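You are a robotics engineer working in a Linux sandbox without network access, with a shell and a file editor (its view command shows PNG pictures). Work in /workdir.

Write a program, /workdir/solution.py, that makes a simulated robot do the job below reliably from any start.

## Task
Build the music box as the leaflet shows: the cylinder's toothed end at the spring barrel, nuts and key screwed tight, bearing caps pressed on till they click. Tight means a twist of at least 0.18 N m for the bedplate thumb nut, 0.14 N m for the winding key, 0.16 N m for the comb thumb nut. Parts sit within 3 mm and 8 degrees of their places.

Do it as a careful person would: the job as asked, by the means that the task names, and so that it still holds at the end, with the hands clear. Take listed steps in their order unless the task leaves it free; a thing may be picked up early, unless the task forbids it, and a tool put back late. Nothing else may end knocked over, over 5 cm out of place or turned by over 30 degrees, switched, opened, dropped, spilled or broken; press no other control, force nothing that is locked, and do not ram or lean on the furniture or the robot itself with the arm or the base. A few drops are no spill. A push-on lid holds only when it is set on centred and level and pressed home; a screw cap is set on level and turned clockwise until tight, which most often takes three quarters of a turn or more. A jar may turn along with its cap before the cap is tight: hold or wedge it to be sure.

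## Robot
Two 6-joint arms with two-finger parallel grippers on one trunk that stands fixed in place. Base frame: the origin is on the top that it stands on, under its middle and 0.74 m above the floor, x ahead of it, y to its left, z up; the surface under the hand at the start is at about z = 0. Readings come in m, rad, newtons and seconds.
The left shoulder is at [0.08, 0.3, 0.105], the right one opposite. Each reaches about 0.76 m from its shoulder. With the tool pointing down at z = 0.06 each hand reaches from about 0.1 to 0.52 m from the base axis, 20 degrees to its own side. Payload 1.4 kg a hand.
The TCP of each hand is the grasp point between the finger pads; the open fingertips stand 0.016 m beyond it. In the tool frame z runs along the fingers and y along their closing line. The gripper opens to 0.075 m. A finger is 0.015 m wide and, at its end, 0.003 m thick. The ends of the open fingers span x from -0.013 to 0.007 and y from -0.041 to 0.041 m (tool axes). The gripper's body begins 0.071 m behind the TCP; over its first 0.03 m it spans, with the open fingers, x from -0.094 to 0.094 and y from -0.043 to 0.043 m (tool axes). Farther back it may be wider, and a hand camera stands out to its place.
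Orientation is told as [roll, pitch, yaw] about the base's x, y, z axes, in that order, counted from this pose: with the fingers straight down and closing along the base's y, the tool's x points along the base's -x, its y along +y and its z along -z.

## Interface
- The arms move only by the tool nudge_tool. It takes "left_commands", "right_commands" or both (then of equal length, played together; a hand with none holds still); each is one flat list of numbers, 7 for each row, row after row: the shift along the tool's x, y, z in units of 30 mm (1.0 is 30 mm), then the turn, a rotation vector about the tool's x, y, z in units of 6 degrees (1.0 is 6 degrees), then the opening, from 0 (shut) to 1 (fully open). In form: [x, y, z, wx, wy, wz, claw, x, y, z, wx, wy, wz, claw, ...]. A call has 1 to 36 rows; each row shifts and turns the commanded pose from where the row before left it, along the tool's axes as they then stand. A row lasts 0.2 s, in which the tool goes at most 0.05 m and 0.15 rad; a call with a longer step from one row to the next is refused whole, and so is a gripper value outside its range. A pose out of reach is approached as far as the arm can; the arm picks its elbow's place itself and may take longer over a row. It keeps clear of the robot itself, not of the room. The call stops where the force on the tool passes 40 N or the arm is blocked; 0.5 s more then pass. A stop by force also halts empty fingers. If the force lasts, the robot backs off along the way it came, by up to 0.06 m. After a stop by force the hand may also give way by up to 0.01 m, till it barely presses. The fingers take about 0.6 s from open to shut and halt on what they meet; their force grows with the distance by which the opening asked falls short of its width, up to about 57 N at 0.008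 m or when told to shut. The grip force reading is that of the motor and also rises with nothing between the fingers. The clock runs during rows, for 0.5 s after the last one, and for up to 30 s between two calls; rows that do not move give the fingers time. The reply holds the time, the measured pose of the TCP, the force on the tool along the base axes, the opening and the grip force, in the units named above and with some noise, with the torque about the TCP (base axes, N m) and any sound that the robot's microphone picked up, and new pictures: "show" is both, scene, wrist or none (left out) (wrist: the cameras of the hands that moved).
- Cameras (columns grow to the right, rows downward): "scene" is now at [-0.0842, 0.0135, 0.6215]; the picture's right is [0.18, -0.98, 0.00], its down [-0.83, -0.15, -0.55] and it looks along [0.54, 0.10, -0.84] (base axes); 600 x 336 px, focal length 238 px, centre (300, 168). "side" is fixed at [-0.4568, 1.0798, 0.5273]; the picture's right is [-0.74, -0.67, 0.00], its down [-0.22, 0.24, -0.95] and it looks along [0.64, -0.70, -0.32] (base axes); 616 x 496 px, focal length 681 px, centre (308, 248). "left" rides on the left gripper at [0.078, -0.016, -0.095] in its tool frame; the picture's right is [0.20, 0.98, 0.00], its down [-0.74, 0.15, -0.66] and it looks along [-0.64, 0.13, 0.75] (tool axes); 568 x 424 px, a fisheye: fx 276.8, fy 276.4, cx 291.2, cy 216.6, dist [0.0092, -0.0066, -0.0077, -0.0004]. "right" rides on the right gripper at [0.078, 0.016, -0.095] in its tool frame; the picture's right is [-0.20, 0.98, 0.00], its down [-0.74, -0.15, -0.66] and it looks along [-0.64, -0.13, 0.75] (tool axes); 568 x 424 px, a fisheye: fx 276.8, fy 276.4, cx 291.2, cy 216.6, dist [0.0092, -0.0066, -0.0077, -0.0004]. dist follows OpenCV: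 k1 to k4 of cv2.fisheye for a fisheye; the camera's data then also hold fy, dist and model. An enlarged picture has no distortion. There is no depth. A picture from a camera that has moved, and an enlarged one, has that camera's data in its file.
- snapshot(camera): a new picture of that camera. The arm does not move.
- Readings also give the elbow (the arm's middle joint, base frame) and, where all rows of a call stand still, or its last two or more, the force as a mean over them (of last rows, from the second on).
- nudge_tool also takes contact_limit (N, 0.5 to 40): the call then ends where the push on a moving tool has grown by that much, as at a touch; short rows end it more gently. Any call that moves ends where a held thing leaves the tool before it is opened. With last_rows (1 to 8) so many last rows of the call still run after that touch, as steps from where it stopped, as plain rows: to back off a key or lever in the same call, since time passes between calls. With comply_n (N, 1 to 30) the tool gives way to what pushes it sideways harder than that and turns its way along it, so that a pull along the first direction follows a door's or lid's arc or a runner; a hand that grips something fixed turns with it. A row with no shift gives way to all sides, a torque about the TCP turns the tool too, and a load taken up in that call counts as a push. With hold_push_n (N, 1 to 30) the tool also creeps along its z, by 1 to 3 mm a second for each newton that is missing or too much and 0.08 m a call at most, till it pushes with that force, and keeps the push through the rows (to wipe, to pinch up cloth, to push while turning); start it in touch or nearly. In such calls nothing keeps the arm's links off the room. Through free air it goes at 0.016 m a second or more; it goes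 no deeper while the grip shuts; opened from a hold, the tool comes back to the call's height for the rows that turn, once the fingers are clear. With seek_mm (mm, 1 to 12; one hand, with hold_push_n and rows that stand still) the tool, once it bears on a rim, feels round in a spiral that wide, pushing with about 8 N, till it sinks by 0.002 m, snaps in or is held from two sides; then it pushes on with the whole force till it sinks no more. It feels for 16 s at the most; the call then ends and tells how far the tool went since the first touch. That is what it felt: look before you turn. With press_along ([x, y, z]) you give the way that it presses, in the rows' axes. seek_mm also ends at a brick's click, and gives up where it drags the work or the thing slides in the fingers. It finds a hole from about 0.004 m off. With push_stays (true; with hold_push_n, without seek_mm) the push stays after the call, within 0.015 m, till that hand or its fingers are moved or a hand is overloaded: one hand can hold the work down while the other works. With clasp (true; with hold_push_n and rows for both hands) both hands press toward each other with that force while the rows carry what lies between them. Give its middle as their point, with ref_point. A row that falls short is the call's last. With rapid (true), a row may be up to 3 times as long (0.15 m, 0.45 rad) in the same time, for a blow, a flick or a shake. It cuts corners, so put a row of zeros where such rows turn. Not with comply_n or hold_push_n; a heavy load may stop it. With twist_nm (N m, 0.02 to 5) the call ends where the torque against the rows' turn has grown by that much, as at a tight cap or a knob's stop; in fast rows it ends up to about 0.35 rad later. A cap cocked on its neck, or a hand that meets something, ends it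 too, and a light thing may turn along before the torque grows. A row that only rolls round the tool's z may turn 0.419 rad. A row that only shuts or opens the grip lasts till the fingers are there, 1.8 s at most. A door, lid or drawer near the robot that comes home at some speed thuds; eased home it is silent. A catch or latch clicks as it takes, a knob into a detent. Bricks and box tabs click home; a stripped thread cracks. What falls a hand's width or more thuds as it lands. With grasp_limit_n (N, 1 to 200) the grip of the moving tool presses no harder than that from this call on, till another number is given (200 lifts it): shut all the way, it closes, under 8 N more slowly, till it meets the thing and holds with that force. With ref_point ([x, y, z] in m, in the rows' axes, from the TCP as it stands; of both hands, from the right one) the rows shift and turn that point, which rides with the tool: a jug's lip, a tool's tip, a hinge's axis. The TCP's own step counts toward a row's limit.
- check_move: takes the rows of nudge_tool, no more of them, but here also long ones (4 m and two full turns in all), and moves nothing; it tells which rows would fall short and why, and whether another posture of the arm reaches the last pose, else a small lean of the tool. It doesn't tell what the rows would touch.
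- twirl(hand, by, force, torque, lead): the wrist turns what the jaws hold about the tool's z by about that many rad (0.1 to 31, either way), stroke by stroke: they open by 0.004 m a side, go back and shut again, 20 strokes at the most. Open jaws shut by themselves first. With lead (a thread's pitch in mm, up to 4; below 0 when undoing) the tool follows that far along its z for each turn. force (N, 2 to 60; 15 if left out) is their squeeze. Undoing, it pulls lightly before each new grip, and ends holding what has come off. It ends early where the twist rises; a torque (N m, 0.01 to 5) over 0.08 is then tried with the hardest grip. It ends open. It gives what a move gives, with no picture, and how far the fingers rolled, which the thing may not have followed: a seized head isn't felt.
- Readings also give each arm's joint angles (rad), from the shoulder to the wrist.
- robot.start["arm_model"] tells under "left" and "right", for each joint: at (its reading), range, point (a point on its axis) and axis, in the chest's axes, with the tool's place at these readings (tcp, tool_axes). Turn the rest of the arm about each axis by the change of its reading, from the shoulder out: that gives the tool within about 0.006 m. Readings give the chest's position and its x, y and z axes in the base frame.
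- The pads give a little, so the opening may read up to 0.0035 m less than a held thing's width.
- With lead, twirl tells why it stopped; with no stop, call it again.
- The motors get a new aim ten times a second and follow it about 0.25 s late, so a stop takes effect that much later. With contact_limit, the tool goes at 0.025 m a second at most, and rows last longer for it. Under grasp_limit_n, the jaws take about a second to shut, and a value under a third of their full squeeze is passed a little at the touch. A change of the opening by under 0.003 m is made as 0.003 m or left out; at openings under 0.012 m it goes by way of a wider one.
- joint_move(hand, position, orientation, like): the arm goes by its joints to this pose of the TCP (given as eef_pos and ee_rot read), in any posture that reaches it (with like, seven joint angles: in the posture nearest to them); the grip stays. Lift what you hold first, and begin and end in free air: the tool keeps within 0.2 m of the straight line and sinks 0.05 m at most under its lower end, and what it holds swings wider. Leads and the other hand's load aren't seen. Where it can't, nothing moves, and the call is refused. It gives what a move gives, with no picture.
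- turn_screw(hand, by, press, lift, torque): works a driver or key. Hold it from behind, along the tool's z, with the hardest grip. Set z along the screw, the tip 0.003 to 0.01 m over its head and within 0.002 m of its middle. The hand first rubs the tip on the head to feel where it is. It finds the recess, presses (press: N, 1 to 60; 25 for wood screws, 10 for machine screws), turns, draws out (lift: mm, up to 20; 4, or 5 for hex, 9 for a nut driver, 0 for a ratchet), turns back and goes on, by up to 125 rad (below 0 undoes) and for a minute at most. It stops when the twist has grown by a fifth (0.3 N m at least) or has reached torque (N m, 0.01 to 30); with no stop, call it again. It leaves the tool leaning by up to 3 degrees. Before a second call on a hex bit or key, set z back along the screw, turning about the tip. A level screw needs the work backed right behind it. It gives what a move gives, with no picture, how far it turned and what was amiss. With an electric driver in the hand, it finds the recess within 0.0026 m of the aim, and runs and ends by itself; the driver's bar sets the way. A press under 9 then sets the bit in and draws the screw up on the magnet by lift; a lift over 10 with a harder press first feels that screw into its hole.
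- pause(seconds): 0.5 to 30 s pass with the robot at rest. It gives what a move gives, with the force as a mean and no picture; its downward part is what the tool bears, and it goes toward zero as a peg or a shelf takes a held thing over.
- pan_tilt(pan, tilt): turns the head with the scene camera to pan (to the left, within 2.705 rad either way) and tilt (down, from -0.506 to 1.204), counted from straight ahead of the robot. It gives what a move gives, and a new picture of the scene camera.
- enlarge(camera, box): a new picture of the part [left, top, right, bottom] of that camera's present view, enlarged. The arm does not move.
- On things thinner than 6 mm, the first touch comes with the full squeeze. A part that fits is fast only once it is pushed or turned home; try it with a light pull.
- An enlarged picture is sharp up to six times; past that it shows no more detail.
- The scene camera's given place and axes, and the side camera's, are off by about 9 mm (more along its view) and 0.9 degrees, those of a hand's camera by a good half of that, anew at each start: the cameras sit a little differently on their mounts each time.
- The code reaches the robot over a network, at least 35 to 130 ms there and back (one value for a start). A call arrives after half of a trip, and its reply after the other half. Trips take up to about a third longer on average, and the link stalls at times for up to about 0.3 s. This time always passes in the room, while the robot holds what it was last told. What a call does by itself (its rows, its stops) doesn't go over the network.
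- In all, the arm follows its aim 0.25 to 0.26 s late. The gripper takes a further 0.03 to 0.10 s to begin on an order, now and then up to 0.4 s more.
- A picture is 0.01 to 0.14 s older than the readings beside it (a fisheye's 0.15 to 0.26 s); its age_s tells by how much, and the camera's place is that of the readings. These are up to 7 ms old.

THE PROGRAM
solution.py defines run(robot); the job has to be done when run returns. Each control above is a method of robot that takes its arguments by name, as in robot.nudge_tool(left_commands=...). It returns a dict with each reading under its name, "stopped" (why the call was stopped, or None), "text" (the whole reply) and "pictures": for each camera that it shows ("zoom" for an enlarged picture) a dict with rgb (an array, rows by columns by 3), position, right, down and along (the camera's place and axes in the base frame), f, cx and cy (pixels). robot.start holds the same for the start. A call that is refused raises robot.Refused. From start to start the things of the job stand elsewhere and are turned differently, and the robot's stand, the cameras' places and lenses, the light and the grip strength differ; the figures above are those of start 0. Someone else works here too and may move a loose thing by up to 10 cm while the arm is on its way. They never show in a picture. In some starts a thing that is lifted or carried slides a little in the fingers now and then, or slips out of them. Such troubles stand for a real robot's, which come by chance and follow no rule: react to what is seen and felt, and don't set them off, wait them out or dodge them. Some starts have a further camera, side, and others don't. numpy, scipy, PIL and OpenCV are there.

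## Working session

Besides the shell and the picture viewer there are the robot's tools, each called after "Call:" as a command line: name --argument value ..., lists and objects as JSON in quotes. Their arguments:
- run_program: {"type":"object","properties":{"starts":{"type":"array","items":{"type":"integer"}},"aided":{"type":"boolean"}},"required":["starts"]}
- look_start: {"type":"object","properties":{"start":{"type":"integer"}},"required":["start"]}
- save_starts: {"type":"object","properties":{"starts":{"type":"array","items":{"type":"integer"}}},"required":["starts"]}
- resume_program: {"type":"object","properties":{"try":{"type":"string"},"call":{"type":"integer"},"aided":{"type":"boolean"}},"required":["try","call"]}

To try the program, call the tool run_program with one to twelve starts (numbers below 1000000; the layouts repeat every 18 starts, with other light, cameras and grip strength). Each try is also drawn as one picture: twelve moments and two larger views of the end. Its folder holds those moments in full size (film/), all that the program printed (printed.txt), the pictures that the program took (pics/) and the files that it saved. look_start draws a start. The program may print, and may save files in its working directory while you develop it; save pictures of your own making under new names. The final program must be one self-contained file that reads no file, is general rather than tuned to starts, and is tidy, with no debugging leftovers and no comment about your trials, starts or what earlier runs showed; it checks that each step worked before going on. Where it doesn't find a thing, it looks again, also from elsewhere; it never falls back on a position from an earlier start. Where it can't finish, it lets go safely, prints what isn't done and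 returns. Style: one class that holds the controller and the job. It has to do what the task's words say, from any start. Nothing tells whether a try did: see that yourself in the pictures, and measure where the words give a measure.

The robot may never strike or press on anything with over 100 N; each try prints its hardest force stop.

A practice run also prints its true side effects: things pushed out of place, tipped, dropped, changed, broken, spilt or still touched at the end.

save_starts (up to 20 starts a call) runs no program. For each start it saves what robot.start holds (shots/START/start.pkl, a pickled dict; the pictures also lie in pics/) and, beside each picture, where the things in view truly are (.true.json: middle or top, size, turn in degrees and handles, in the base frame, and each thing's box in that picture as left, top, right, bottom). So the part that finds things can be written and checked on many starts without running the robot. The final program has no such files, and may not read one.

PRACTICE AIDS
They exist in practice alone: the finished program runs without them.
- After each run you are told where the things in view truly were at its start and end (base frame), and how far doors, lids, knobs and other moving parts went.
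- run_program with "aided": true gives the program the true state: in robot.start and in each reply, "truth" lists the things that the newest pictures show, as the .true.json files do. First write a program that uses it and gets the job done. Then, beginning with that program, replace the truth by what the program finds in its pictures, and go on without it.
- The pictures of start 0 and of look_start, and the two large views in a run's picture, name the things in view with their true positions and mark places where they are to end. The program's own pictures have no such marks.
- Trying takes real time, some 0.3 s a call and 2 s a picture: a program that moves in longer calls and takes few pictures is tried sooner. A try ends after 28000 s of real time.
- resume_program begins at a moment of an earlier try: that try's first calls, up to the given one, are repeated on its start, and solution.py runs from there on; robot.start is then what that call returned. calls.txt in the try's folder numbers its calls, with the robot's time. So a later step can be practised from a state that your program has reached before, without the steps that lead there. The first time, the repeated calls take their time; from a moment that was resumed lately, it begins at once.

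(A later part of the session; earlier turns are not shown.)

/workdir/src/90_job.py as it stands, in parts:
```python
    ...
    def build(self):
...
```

```bash
cd /workdir; ls; wc -l src/*.py; ls runs | tail -30
```

```text
dev
pics
runs
shots
solution.py
src
start0
    19 src/00_head.py
   166 src/10_geo.py
   145 src/20_shapes.py
   148 src/30_vision.py
   126 src/35_models.py
   245 src/40_parts.py
   311 src/50_core.py
   351 src/60_see.py
   132 src/70_plan.py
   393 src/80_act.py
    89 src/90_job.py
  2125 total
045_start405
045_start406
045_start407
045_start411
045_start413
046_start541
046_start542
046_start543
046_start545
046_start547
046_start548
046_start549
046_start550
046_start551
046_start553
046_start555
046_start557
047_start541
048_start720
048_start721
048_start723
048_start724
048_start726
048_start727
048_start730
048_start731
048_start732
048_start734
048_start736
048_start737
```

```bash
cd /workdir; cat src/90_job.py; cat dev/harness.py; cat dev/x_drop.py; cat dev/build.py
```

```text
    # ------------------------------------------------------------------------------------------------ the job

    def survey(self):
        """Finds the base, learns the errors of both arms by it, and looks for the parts."""
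        for arm in self.arms.values():
            self.drive(arm, self.line_to(arm, shifted(self.tool(arm), 0.05 * Z - 0.04 * heading(arm.q[0]))))
        for eye in itertools.islice(self.looks(), 2):
            self.scan(eye)
        if not self.find([self.base]):
            raise Stuck('the base was not found')
        for arm in self.arms.values():
            self.calibrate(arm)
        self.find(self.things)

    def advance(self, step):
        """Makes the next move toward a step, from whatever state the last one has left. True once the step is done."""
        for arm in self.arms.values():
            if arm.held:
                self.play(arm, [], look=True)
                if self.see_held(arm) or arm.held:
                    self.set_down(arm, step)
                else:
                    self.scan(arm)
        if self.box_astray:
            self.find_box()
            return False
        if step.thing and step.thing.state == 'fitted':
            return self.inspect(step) and (not step.torque or self.screw(step))
        things = [thing for thing in self.things if thing.kind == step.kind and thing.state != 'fitted']
        if not self.find(things) and all(thing.state == 'lost' for thing in things):
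            if all(thing.fallen for thing in things):
                raise Stuck('the ' + step.kind + ' was not found')
            for thing in things:
                upset(thing)
            return False
        step.thing, carries = self.choose(step)
        if not carries:
            upset(step.thing, 'loose')
            for arm in self.look_round(self.middle(step.thing), (0.17, 0.22), 0.02):
                if not self.study(arm, step.thing):
                    break
            return False
        if not self.take(step.thing, carries[0]) or not carries[0].last:
            return False
        return self.insert(step, carries[0]) and (not step.torque or self.screw(step))

    def do(self, step):
        """Keeps at a step until it is done. When the failures mount up, the arm that had the last is calibrated afresh."""
        allowed = len(self.failures) + 4
        for _ in range(20):
            try:
                if len(self.failures) >= allowed and not any(arm.held for arm in self.arms.values()):
                    arm, allowed = self.failures[-1][0], allowed + 6
                    for part, doubt in ARM_DOUBTS.items():
                        self.unsettle((arm.name, part), doubt / 4)
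                    self.calibrate(arm)
                step.done = self.advance(step)
            except (self.robot.Refused, ValueError):
                self.synced = None
            if step.done:
                return
        raise Stuck('the ' + step.kind + ' would not go home')

    def withdraw(self):
        """Lets go of whatever is held, and takes both hands clear."""
        for arm in self.arms.values():
            if arm.held:
                self.set_down(arm, next(step for step in self.steps if step.thing is arm.held))
            self.park(arm)

    def build(self):
        try:
            self.survey()
            while not all(step.done for step in self.steps):
                self.do(next(step for step in self.steps if not step.done))
        except Stuck as reason:
            print('Stopped:', reason)
        finally:
            self.withdraw()
        left = [step.kind for step in self.steps if not step.done]
        print('Not done: ' + ', '.join(left) if left else 'The music box is built.')


class Stuck(Exception):
    """The job cannot go on."""


def run(robot):
    MusicBoxBuilder(robot).build()


# ======== dev harness ========
import pickle, sys, time, json, os
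np.set_printoptions(precision=2, suppress=True, linewidth=200)
LOG = []; TXT = open('trace.txt', 'w'); NOW = Record(n=0, tag='', t0=time.time(), truth={})
def note(*a): print('[%d]' % NOW.n, *a, file=TXT, flush=True)
USUAL = ('clock', 'left_', 'right_', 'left joints', 'right joints', 'chest', 'head pan', 'truth')
def nm(t): return '%s#%d' % t.name if t else 'fingers'
def dict_first(t, T=make_things()):
    return Record(**{**vars(next(x for x in T if x.kind == t.kind)), 'name': t.name})
class Dev(MusicBoxBuilder):
    def __init__(self, robot):
        pickle.dump(robot.start, open('start.pkl', 'wb')); super().__init__(robot)
    def call(self, name, **kw):
        t = time.time(); r = super().call(name, **kw); NOW.n += 1
        e = {a: b for a, b in r.items() if a not in ('pictures',)}
        e.update(name=name, tag=NOW.tag, kw={a: b for a, b in kw.items() if 'commands' not in a}, n=NOW.n, pics={}, real=time.time() - t,
                 rows=max([len(b) // 7 for a, b in kw.items() if 'commands' in a] + [0]))
        for c, p in r.get('pictures', {}).items():
            e['pics'][c] = {a: b for a, b in p.items() if a != 'rgb'}; e['pics'][c]['file'] = 'p%04d_%s.png' % (NOW.n, c)
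            cv2.imwrite(e['pics'][c]['file'], p['rgb'][..., ::-1])
        if r.get('pictures'): self.snap(e)
        e['tool'] = {h: self.tool(a) for h, a in self.arms.items()}; e['aim'] = {h: a.aim for h, a in self.arms.items()}
        if r.get('truth'): NOW.truth = r['truth']
        if name not in ('enlarge', 'snapshot'):
            for l in r['text'].split('\n'):
                if l.strip() and not l.startswith(USUAL) and 'picture' not in l: note('TEXT', l[:300])
        LOG.append(e); return r
    def snap(self, e):
        e['cam'] = {eye.name: self.camera(eye) for eye in (self.head, *self.arms.values())}
        e['mount'] = {h: self.mount(a) for h, a in self.arms.items()}
        e['things'] = {t.name: (t.state, self.place_of(t)) for t in self.things if t.state != 'lost'}
    def search_fit(self, *a):
        self._fit = super().search_fit(*a); return self._fit
    def learn(self, eye, thing, fit, noise):
        seen = self.expect(eye, thing)[0]; super().learn(eye, thing, fit, noise); self._fit = fit
        LOG[-1].setdefault('fits', []).append((eye.name, thing.name if thing else None, fit.pose, fit.share)); self.snap(LOG[-1])
        d = gap(seen, fit.pose); R = (self.camera(eye) @ seen)[:3, :3]
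        note('  see', eye.name[0], nm(thing), '%.2f n%d s%.1f' % (fit.share, fit.count, getattr(fit, 'surprise', 0)), (np.r_[R @ d[:3], R @ d[3:]] * 1e3).round(1))
    def measure(self, eye, thing, *a, **k):
        ok = super().measure(eye, thing, *a, **k)
        if not ok: note('  MISS', eye.name, nm(thing), 'share %.2f n %d' % (self._fit.share, self._fit.count))
        return ok
    def note_found(self, eye, thing, fit):
        super().note_found(eye, thing, fit); note('FOUND', eye.name, nm(thing), '%.2f' % fit.quality, self.middle(thing) * 100, 'up', self.place_of(thing)[2, :3])
    def try_spot(self, eye, view, thing, spot, rest, floor):
        f = super().try_spot(eye, view, thing, spot, rest, floor)
        if thing.fallen and f.quality > 0.2: note('    try', nm(thing), (spot * 100).round(0), rest[2, :3], floor.colour, 'q %.2f share %.2f' % (f.quality, f.share))
        return f
    def recheck(self, eye):
        a = self.lost(); super().recheck(eye)
        for t in self.lost():
            if not any(t is x for x in a): note('GONE', eye.name, nm(t))
    def travel(self, arm, goal, *a, **k):
        r = super().travel(arm, goal, *a, **k)
        if not r: note('TRAVEL FAILED', arm.name, goal[:3, 3] * 100)
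        return r
    def settle(self, arm, goal, *a, **k):
        n = NOW.n; r = super().settle(arm, goal, *a, **k); G = self.tool(arm)
        note('  settle %d calls %.1f' % (NOW.n - n, r), ((G[:3, 3] - goal[:3, 3]) * 1e3).round(1)); return r
    def choose(self, step):
        t = time.time(); thing, carries = super().choose(step)
        note('plan', nm(thing), (self.middle(thing) * 100).round(0), '%.1fs' % (time.time() - t), *['%s lean %.0f -> %s;' % (c.arm.name, np.degrees(np.arccos(np.clip(-(c.goal @ c.grip.pose)[2, 2], -1, 1))), c.goal[:3, 3]) for c in carries]); return thing, carries
    def lower(self, arm, step, v):
        seat = self.seat_pose(step, v); a = self.offset(arm, seat) * 1e3; r = super().lower(arm, step, v); note('lower', r, a.round(1), '->', (self.offset(arm, seat) * 1e3).round(1), self.force(arm)[:3]); return r
    def do(self, step):
        k = [i for i, x in enumerate(self.steps) if x is step][0]
        if step.done: return
        (os.getcwd() != '/tmp/rp') and self.save('before %d %s' % (k, step.kind)); NOW.tag = step.kind; super().do(step); note('DONE', k, step.kind)
    def advance(self, step):
        note('ADVANCE', step.kind, 'clock %.0f' % self.reading['clock'])
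        try: return super().advance(step)
        except (ValueError, self.robot.Refused):
            import traceback; note('CRASH caught', traceback.format_exc()[-700:]); raise
    def survey(self):
        if self.base.state == 'lost': super().survey()
        note('SURVEY lost', [nm(t) for t in self.lost()], 'base', self.place_of(self.base)[:3, 3] * 1e3)
        for h in SIDE: note('errors', *[(self.error(h, k) * 1e3).round(0) for k in ('joints', 'foot', 'mount')])
    def set_down(self, arm, step):
        note('set down', nm(arm.held)); super().set_down(arm, step)
    def inspect(self, step):
        r = super().inspect(step); note('INSPECT', r, step.thing.state); return r
    def screw(self, step):
        r = super().screw(step); note('SCREW', r, 'rise %.2f' % (step.rise * 1e3)); return r
    def failed(self, arm, G):
        import traceback; note('FAILED', [(f.name, f.lineno) for f in traceback.extract_stack()[-3:-1]]); return super().failed(arm, G)
    def line_up(self, *a):
        r = super().line_up(*a); note('line_up', r); return r
    def bear(self, arm, f, seat):
        r = super().bear(arm, f, seat); note('  bear %.0f: %.1f' % (f, r * 1e3), self.force(arm)[:3]); return r
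    def sits(self, arm, step, *a):
        r = super().sits(arm, step, *a); th = step.thing; M = inv(self.place_of(th.host)) @ self.place_of(th); note('sits', r, ((M - step.seat)[:3, 3] * 1e3).round(2), (M[:2, 2] * 1e3).round(0)); return r
    def roll(self, arm, *a, **k):
        r = super().roll(arm, *a, **k)
        if arm.opening == 0: note('  roll', r, 'tz %.2f' % self.twist(arm))
        return r
    def take(self, thing, c):
        r = super().take(thing, c); note('took', r, self.width(c.arm), self.force(c.arm)[:3]); return r
    def save(self, name=None):
        pickle.dump(LOG, open('log.pkl', 'wb'))
        if name:
            note('CHECKPOINT', name, 'clock', self.reading['clock'], 'real %.0f' % (time.time() - NOW.t0))
            d = {k: v for k, v in vars(self).items() if k not in ('robot', '_fit', 'reading')}
            keep = [(e, e.view) for e in (self.head, *self.arms.values())]
            for e, _ in keep: e.view = None
            pickle.dump(d, open('state_%d.pkl' % NOW.n, 'wb'))
            for e, v in keep: e.view = v
    @classmethod
    def resume(cls, robot, run, n):
        s = cls.__new__(cls); vars(s).update(pickle.load(open('/workdir/runs/%s/state_%d.pkl' % (run, n), 'rb'))); s.robot, s.reading = robot, robot.start; NOW.n = n; pickle.dump(robot.start, open('start.pkl', 'wb'))
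        for old, fresh in [(t, dict_first(t)) for t in s.things]:
            vars(old).update({k: v for k, v in vars(fresh).items() if k not in ('state', 'home', 'host', 'tipped', 'fallen') or k not in vars(old)})
        for old, fresh in zip(s.steps, make_steps()): vars(old).update({k: v for k, v in vars(fresh).items() if k not in ('thing', 'rise', 'done') or k not in vars(old)})
        for a in s.arms.values(): vars(a).setdefault('push', 0.0)
        vars(s).setdefault('snapped', False); vars(s).setdefault('synced', None)
        return s
    def force(self, arm): return np.r_[self.reading[arm.name + '_wrist_force'], self.reading[arm.name + '_torque']]
def truth_pose(t, thing):
    R = turn(Z * np.radians(t['yaw'])) @ thing.rests[thing.kind == 'key'][:3, :3]
    P = thing.model.points; return pose(R, np.array(t['centre']) - R @ ((P.min(0) + P.max(0)) / 2))
NAMES = {'spring barrel': 'barrel', 'pinned cylinder': 'cylinder', 'steel comb': 'comb', 'governor fan': 'fan', 'bedplate thumb nut': 'bedplate nut', 'winding key': 'key', 'bearing cap': 'cap', 'comb thumb nut': 'comb nut'}
def use_truth(s, truth, sig=0.002):
    for t in truth:
        th = next(x for x in s.things if x.kind == NAMES.get(t['name'], t['name']) and x.state == 'lost'); s.put(th, truth_pose(t, th), sig, 0.02)
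# practice only: lets parts go in mid-travel, to exercise the recovery
class Drop(Dev):
    chance = 0.6; kinds = None
    def screw(self, step): return True
    def call(self, name, **kw):
        if NOW.n > getattr(self, 'limit', 1e9): self.limit = 1e9; raise Stuck('too many calls')
        return super().call(name, **kw)
    def do(self, step):
        g = self.rng = getattr(self, 'rng', None) or np.random.default_rng(int(os.getcwd().split('start')[-1]))
        self.armed = (step.kind in self.kinds if self.kinds else g.random() < self.chance * (0.4 if step.kind in ('bedplate', 'cylinder') else 1))
        self.limit = NOW.n + 330
        try: super().do(step); self.limit = 1e9
        except Stuck as e:
            note('STUCK', e); self.limit = 1e9
            for a in self.arms.values():
                if a.held: self.land(a)
            if step.kind == 'bedplate': raise
    def travel(self, arm, goal, look=False):
        if not (arm.held and self.armed): return super().travel(arm, goal, look)
        self.armed = False; g = self.rng; route = self.route(arm, self.joints_for(arm, goal))
        if len(route) < 6: return super().travel(arm, goal, look)
        k = int((0.08 + 0.75 * g.random() ** 2) * len(route)) + 1; big = arm.held.model.radius > 0.06
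        self.drive(arm, route[:k], 0.6)
        G = self.tool(arm); up = 0 if big else max(0, g.uniform(0.07, 0.14) - G[2, 3]) + 0.01
        G = shifted(G @ at(z=13) @ pose(turn(Y * g.uniform(-0.3, 0.3) * (not big))) @ at(z=-13), Z * up)
        self.drive(arm, self.line_to(arm, self.within_reach(arm, G)), 0.6)
        note('DROP', nm(arm.held), self.middle(arm.held) * 100)
        arm.opening = min(1.0, (self.width(arm) + 0.012) / FULL_OPENING)
        self.drive(arm, [arm.q + route[min(k + 2, len(route) - 1)] - route[k - 1]], 0.8, free=False)
        self.grip(arm, 0, look=True); return False
def run(robot):
    s = Drop(robot)
    try: s.build()
    except Exception:
        import traceback; note('CRASH', traceback.format_exc()); raise
    finally: s.save('end')
import sys,glob
s=''.join(open(f).read().rstrip('\n')+('\n\n\n' if f[-12:] and int(f.split('/')[-1][:2])<50 else '\n\n') for f in sorted(glob.glob('/workdir/src/[0-9]*.py')))
if len(sys.argv)>1:
    if 'def run(' in s: s=s[:s.index('def run(')]
    s+=''.join(open('/workdir/dev/%s.py'%n).read()+'\n' for n in ('harness','probe',sys.argv[1]))
open('/workdir/solution.py','w').write(s.rstrip('\n')+'\n'); compile(s,'s','exec')
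```

```bash
cd /workdir
for s in 723 727 731 720; do echo == $s; ls runs/048_start$s | wc -l; wc -l runs/048_start$s/trace.txt; grep -n "STUCK" runs/048_start$s/trace.txt | head -4; grep -c STUCK runs/048_start$s/trace.txt; done; df -h /workdir | tail -1
```

```text
== 723
12632
1274 runs/048_start723/trace.txt
806:[1263] STUCK too many calls
818:[1594] STUCK too many calls
833:[1925] STUCK too many calls
846:[2256] STUCK too many calls
37
== 727
13507
1380 runs/048_start727/trace.txt
1048:[1438] STUCK too many calls
1056:[1769] STUCK too many calls
1064:[2100] STUCK too many calls
1072:[2431] STUCK too many calls
40
== 731
11524
9161 runs/048_start731/trace.txt
548:[622] STUCK the comb would not go home
690:[802] STUCK the comb would not go home
832:[982] STUCK the comb would not go home
974:[1162] STUCK the comb would not go home
62
== 720
1977
5717 runs/048_start720/trace.txt
0
/dev/vda        252G   55G   28G  67% /
```

```bash
cd /workdir; cat src/00_head.py src/50_core.py
```

```text
"""Builds the music box with two arms.

Every part is found by fitting its outline to the pictures. The same fits feed one Kalman filter that learns how the
arms and cameras differ from their readings. A planner chooses hand, grip and lean for each part, and sets the part
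down in between where one grip cannot do. Each step is checked by eye and by feel, and repeated if it did not take.

Lengths are in m, except in the models, which are drawn in mm. A pose is a 4 x 4 matrix.
"""
import functools
import heapq
import itertools
from types import SimpleNamespace as Record

import cv2
import numpy as np
from scipy.optimize import linear_sum_assignment
from scipy.spatial import ConvexHull
from scipy.spatial.transform import Rotation

# ---------------------------------------------------------------------------------------------------- the robot


class MusicBoxBuilder:
    """The controller and the job."""

    def __init__(self, robot):
        self.robot, self.reading, self.synced = robot, robot.start, None
        self.snapped = self.box_astray = False
        self.slots, self.errors, self.doubt = {}, np.zeros(0), np.zeros((0, 0))
        self.arms = {hand: self.make_arm(hand) for hand in SIDE}
        self.head = Record(name='scene', view=None, place=camera_pose(robot.start['pictures']['scene']))
        self.believe('scene', spread([0.009] * 3, [0.016] * 3))
        self.things, self.steps, self.failures = make_things(), make_steps(), []
        self.base, self.bedplate = self.things[:2]
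        self.leaflet = Record(pose=at(0, 165, -6), share=0.0)
        self.table_colour, self.table_map = {}, np.zeros(TABLE.shape[:2])

    def make_arm(self, hand):
        G = read_pose(self.reading, hand)
        arm = Record(name=hand, q=read_joints(self.reading, hand), aim=G, opening=1.0, held=None, view=None, lag=np.zeros(6),
                     trim=np.zeros((2, 6)), sag=np.zeros(6), push=0.0, mount=inv(G) @ camera_pose(self.reading['pictures'][hand]))
        for part, doubt in ARM_DOUBTS.items():
            self.believe((hand, part), doubt)
        self.believe((hand, 'slack'), spread(SLACK))
        return arm

    # ------------------------------------------------------------------------------------------------ the filter
    # It holds six numbers each for an arm's joint offsets, its foot, its camera's mount and its passing slack, for
    # the scene camera's mount, and for how far each thing lies from where it was first taken to be.

    def believe(self, key, covariance):
        """Starts an entry of the filter afresh."""
        if key not in self.slots:
            self.slots[key] = slice(len(self.errors), len(self.errors) + 6)
            self.errors, self.doubt = np.pad(self.errors, (0, 6)), np.pad(self.doubt, (0, 6))
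        slot = self.slots[key]
        self.errors[slot] = self.doubt[slot, :] = self.doubt[:, slot] = 0
        self.doubt[slot, slot] = covariance

    def unsettle(self, key, covariance):
        self.doubt[self.slots[key], self.slots[key]] += covariance

    def error(self, *key):
        return self.errors[self.slots[key if len(key) > 1 else key[0]]]

    def offsets(self, arm):
        return self.error(arm.name, 'joints') + self.error(arm.name, 'slack') - arm.lag

    def tool(self, arm, q=None):
        """Where the tool truly is, now or at the joint readings q."""
        q = arm.q if q is None else q
        return nudged(np.eye(4), self.error(arm.name, 'foot')) @ forward(arm.name, q + self.offsets(arm))[0]

    def joints_for(self, arm, G):
        return inverse(arm.name, inv(nudged(np.eye(4), self.error(arm.name, 'foot'))) @ G) - self.offsets(arm)

    def mount(self, arm):
        return nudged(arm.mount, self.error(arm.name, 'mount'))

    def camera(self, eye):
        return nudged(eye.place, self.error('scene')) if eye is self.head else self.tool(eye) @ self.mount(eye)

    def place_of(self, thing):
        """Where a thing is. Its home is given in its host's frame: the room, another thing or the camera of a hand."""
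        own = nudged(thing.home, self.error(thing.name))
        if thing.host is None:
            return own
        return (self.camera(thing.host) if thing.state == 'held' else self.place_of(thing.host)) @ own

    def in_hand(self, arm):
        return inv(self.tool(arm)) @ self.place_of(arm.held)

    def expect(self, eye, thing):
        """The pose in which a camera should see a thing (None: its own fingers), and how each error would change it."""
        H = np.zeros((6, len(self.errors)))
        seen = inv(self.mount(eye)) if thing is None else inv(self.camera(eye)) @ self.place_of(thing)
        carrier = thing
        while carrier is not None and carrier is not eye:
            H[:, self.slots[carrier.name]] = adjoint(inv(self.place_of(thing)) @ self.place_of(carrier))
            carrier = carrier.host
        if carrier is None:
            H[:, self.slots['scene' if eye is self.head else (eye.name, 'mount')]] = -adjoint(inv(seen))
        if carrier is None and thing is not None and eye is not self.head:
            joints = -adjoint(inv(self.mount(eye) @ seen)) @ jacobian(eye.name, eye.q + self.offsets(eye))
            H[:, self.slots[eye.name, 'joints']] = H[:, self.slots[eye.name, 'slack']] = joints
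            H[:, self.slots[eye.name, 'foot']] = -adjoint(inv(self.place_of(thing)))
        return seen, H

    def learn(self, eye, thing, fit, noise):
        """Takes a fitted pose into the filter."""
        before = self.errors.copy()
        for _ in range(3):
            seen, H = self.expect(eye, thing)
            gain = self.doubt @ H.T @ np.linalg.inv(np.eye(6) + fit.information @ (H @ self.doubt @ H.T + noise))
            self.errors = before + gain @ (fit.information @ (gap(seen, fit.pose) + H @ (self.errors - before)) + fit.pull)
        self.doubt -= gain @ fit.information @ H @ self.doubt
        self.doubt = (self.doubt + self.doubt.T) / 2

    def put(self, thing, M, shift, swing, host=None, level=(0.0003, 0.003)):
        """Notes that a thing rests at about M, on the table or on its host."""
        axes = adjoint(pose(M[:3, :3].T))
        thing.host, thing.home, thing.state = host, M, 'loose' if host is None else 'fitted'
        rocking = spread([0] * 5, thing.wobble * (M[2, 2] < 0.5))
        self.believe(thing.name, axes @ spread(shift, shift, level[0], level[1], level[1], swing) @ axes.T + rocking)

    # ------------------------------------------------------------------------------------------------ calls

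    def call(self, name, **arguments):
        reply = getattr(self.robot, name)(**arguments)
        if 'left_eef_pos' in reply:
            self.reading = reply
            for arm in self.arms.values():
                self.follow(arm, read_joints(reply, arm.name))
            self.listen(reply['text'].partition('heard:')[2].split('\n')[0])
        for eye in (self.head, *self.arms.values()):
            if eye.name in reply.get('pictures', {}):
                eye.view = make_view(reply['pictures'][eye.name])
                eye.place = camera_pose(reply['pictures'][eye.name])
        return reply

    def listen(self, sounds):
        """A snap is a cap going home. A pop is one being knocked loose again, the one that is nearest to a hand."""
        self.snapped |= 'snap' in sounds
        pressed = [step for step in self.steps if step.click and step.done]
        if 'pop' in sounds and pressed:
            hands = np.array([self.tool(arm)[:3, 3] for arm in self.arms.values()])
            step = min(pressed, key=lambda step: np.linalg.norm(hands - self.middle(step.thing), axis=1).min())
            self.put(step.thing, self.place_of(step.thing), 0.002, 0.05, level=(0.002, 0.05))
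            step.done = False

    def follow(self, arm, q):
        """Keeps the play in the gears and the passing slack in step with the readings."""
        step = q - arm.q
        arm.q, arm.lag = q, np.clip(arm.lag + step, -BACKLASH, BACKLASH)
        kept = np.exp(-np.linalg.norm(step) / 0.4 - 0.15 * (np.abs(step) > 0.002))
        slot = self.slots[arm.name, 'slack']
        self.errors[slot] *= kept
        self.doubt[slot, :] *= kept[:, None]
        self.doubt[:, slot] *= kept
        self.doubt[slot, slot] += spread(SLACK * np.sqrt(1 - kept ** 2))

    def resync(self, arm):
        """Makes the commanded pose known by setting it to the reading; that of the other arm is then no longer known.
        If it is refused, the next move goes by the reading."""
        hand, arm.aim, arm.sag, self.synced = arm.name, read_pose(self.reading, arm.name), np.zeros(6), None
        try:
            self.call('joint_move', hand=hand, position=list(self.reading[hand + '_eef_pos']),
                      orientation=list(self.reading[hand + '_ee_rot']), like=list(self.reading[hand + '_joint angles']))
            self.synced = arm
        except self.robot.Refused:
            pass

    def rows(self, arm, aims):
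        numbers = []
        for before, aim in zip([arm.aim, *aims], aims):
            numbers += [*map(float, gap(before, aim) / ROW_UNITS), float(arm.opening)]
        return numbers

    def play(self, arm, aims, look=False, **options):
        """Runs the commanded poses, one a row. False if the arm was stopped or fell short."""
        aims = list(aims) + list(aims[-1:] or [arm.aim]) * (3 if look or not aims else 0)
        for first in range(0, len(aims), 36):
            part = aims[first:first + 36]
            reply = self.call('nudge_tool', show='wrist' if look and first + 36 >= len(aims) else 'none',
                              **{arm.name + '_commands': self.rows(arm, part)}, **options)
            arm.aim = part[-1]
            if reply['stopped'] or 'out of reach' in reply['text']:
                self.resync(arm)
                if look:
                    self.call('snapshot', camera=arm.name)
                return False
        return True

    # ------------------------------------------------------------------------------------------------ moving

    def friction(self, arm, q):
        """How far each joint's aim has to lead it for it to turn forward (first row) and backward (second row)."""
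        _, points, _ = forward(arm.name, q)
        reach = (points[2:4] - points[1]) @ heading(q[0])
        load = abs(reach @ [12.0, 21.0])
        ahead = np.array([6.5, 3 + 1.5 * load, 14, 13, 13.5, 14])
        behind = np.array([6.5, 3 + 3.1 * load, 20.5, 14, 14, 14])
        return np.array([ahead, -behind]) * 1e-3 + arm.trim

    def sag(self, arm, q):
        """How far each joint's aim has to lead it to bear what the hand holds, or to press it down."""
        if not arm.held:
            return np.zeros(6)
        G, points, axes = forward(arm.name, q)
        centre = apply(G @ self.in_hand(arm), arm.held.model.middle)
        return np.cross(axes, centre - points)[:, 2] * (arm.held.weight - arm.push) / STIFFNESS

    def drive(self, arm, route, pace=1.0, look=False, free=True, **options):
        """Takes the joints through the readings in route, leading each one by its friction and its load. Moves that
        are free of contact correct that lead."""
        if not (len(route) and np.isfinite(route).all()):
            if look:
                self.play(arm, [], look)
            return False
        if self.synced is not arm:
            self.resync(arm)
        lead, q, aims = inverse(arm.name, arm.aim) - arm.q - arm.sag, arm.q, [arm.aim]
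        start, way = arm.q, np.zeros(6)
        for goal in route:
            moving = np.abs(goal - q) > 5e-4
            way = np.where(moving, np.sign(goal - q), way)
            lead, arm.sag = np.where(moving, np.where(way > 0, *self.friction(arm, goal)), lead), self.sag(arm, goal)
            aims.append(forward(arm.name, np.clip(goal + lead + arm.sag, JOINT_LOW, JOINT_HIGH))[0])
            q = goal
        done = self.play(arm, paced(aims, pace), look, **options)
        if done and free and self.synced is arm:
            short = np.clip(q - arm.q, -0.012, 0.012) * (way != 0)
            moved = np.abs(arm.q - start) > 0.001
            arm.trim += short * np.where(np.array([way > 0, way < 0]), np.where(moved, 0.6, 1.0), 0.15)
            arm.trim = arm.trim.clip(-0.03, 0.03)
        return done

    def settle(self, arm, goal, point=np.zeros(3), within=(0.001, 0.001, 0.001, 0.015, 0.015, 0.015), tries=5):
        """Brings the tool to goal, moving as few joints as will do. point rides with the tool and is what has to be
        within the given bounds, along and about the axes of the room. Gives what is left, in units of those bounds."""
        end = self.joints_for(arm, goal)
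        if joint_room(end) < -0.02 or np.abs(end - arm.q).max() > 0.4:
            return np.inf
        left = np.inf
        for attempt in range(tries + 1):
            G = self.tool(arm)
            frame = adjoint(pose(G[:3, :3], -G[:3, :3] @ point)) / np.array(within)[:, None]
            miss, J = frame @ gap(G, goal), frame @ jacobian(arm.name, arm.q)
            before, left = left, np.abs(miss).max()
            if not 1 < left < max(BLOCKED, 0.7 * before) or attempt == tries:
                break
            change = fewest_joints(J, miss)
            if not self.drive(arm, [arm.q + change if np.abs(change).max() < 0.1 else self.joints_for(arm, goal)], 0.4):
                break
        return left

    def line_to(self, arm, goal):
        """Joint readings along the straight way to goal, as far as it is in reach."""
        start = self.tool(arm)
        step, swing = goal[:3, 3] - start[:3, 3], turn_vector(goal[:3, :3] @ start[:3, :3].T)
        count = int(max(np.linalg.norm(step) / 0.012, np.linalg.norm(swing) / 0.1)) + 1
        route = [self.joints_for(arm, pose(turn(swing * k / count) @ start[:3, :3], start[:3, 3] + step * k / count))
                 for k in range(1, count + 1)]
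        return list(itertools.takewhile(lambda q: joint_room(q) > -0.03, route))

    def within_reach(self, arm, G):
        """G, drawn in or pushed out as far as the arm needs."""
        out = unit((G[:3, 3] - arm_foot(arm.name)) * [1, 1, 0])
        options = shifted(G, np.outer(sorted(np.arange(-45, 46, 3) * MM, key=abs), out))
        return options[np.argmax(np.minimum(comfort(arm.name, self.joints_for(arm, options)), 0.02))]

    def route(self, arm, end):
        """Joint readings that lead to end, clear of everything; none if there is no way. It starts from the direct swing
        of the joints, and raises, shifts and tips the hand no more than it must. Near its ends it settles for less room."""
        count, world = 2 * int(np.abs(end - arm.q).max() / 0.12) + 2, self.world()
        ends, ease = np.array([(0, 0, 0, 0), (count, 0, 0, 0)]), min(0.02, *comfort(arm.name, np.array([arm.q, end]))) - 0.02
        over = np.array([[self.clearances(arm, shifted(self.tool(arm, q), 0.012 * k * Z), world) for k in range(8)] for q in (arm.q, end)])

        def joints(node):
            q = arm.q + (end - arm.q) * node[0] / count
            G, out = self.tool(arm, q), heading(q[0])
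            return self.joints_for(arm, pose(turn(np.cross(out, Z) * 0.1 * node[3]) @ G[:3, :3],
                                             G[:3, 3] + 0.012 * node[1] * Z + 0.015 * node[2] * out))

        def free(care, node):
            q, away = joints(node), np.abs(node - ends).max(1).astype(int)
            least = np.min([care * ROUTE_ROOM, *[rooms[0] - 0.002 + 0.6 * care * (rooms[k] - rooms[0]).clip(0)
                                                 for rooms, k in zip(over, away) if k < len(rooms)]], axis=0)
            return comfort(arm.name, q) > ease and (self.clearances(arm, self.tool(arm, q), world) > least).all()

        for care, stride in ((1, 1), (1, 3), (0.4, 1), (0.4, 3)):
            way = lattice_way(*ends, functools.partial(free, care), stride)
            if len(way):
                return [joints(node) for node in taut(way, functools.partial(free, care))]
        return []

    def travel(self, arm, goal, look=False):
        end = self.joints_for(arm, goal)
        return joint_room(end) > -0.02 and self.drive(arm, self.route(arm, end), 0.6 if arm.held else 1.0, look)

    def grip(self, arm, width, look=False, **options):
        """Opens or shuts the fingers to width."""
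        arm.opening = float(np.clip(width / FULL_OPENING, 0, 1))
        self.play(arm, [arm.aim] * 2, look, **options)

    def width(self, arm):
        return self.reading[arm.name + '_grip_width']

    def park(self, arm, swing=1.2):
        goal = tool_pose(arm_foot(arm.name) + 0.3 * heading(swing * SIDE[arm.name]) + 0.15 * Z, swing * SIDE[arm.name], 0.2)
        if np.linalg.norm(gap(self.tool(arm), goal)[:3]) > 0.05:
            self.travel(arm, goal)

    # ------------------------------------------------------------------------------------------------ keeping clear

    def world(self, without=()):
        """The solids and the surface points of what the hand must not touch."""
        pieces = [Record(place=np.eye(4), model=FIXTURES)]
        if self.base.state != 'lost':
            pieces.append(Record(place=self.place_of(self.base) @ self.leaflet.pose, model=LEAFLET))
        pieces += [Record(place=self.place_of(thing), model=thing.model) for thing in self.things
                   if thing.state in ('loose', 'fitted') and not any(thing is other for other in without)]
        return pieces

    def clearances(self, arm, G, world, width=None):
        """The least distances of the hand at G, with what it holds, from the things in world and from the table."""
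        width = self.width(arm) if arm.held else arm.opening * FULL_OPENING if width is None else width
        movers = [(G, hand_model(round(width / MM)))] + ([(G @ self.in_hand(arm), arm.held.model)] if arm.held else [])
        return np.array([min(distance(model, M, piece.model, piece.place) for M, model in movers for piece in world),
                         min(apply(M, model.points)[:, 2].min() for M, model in movers)])
```

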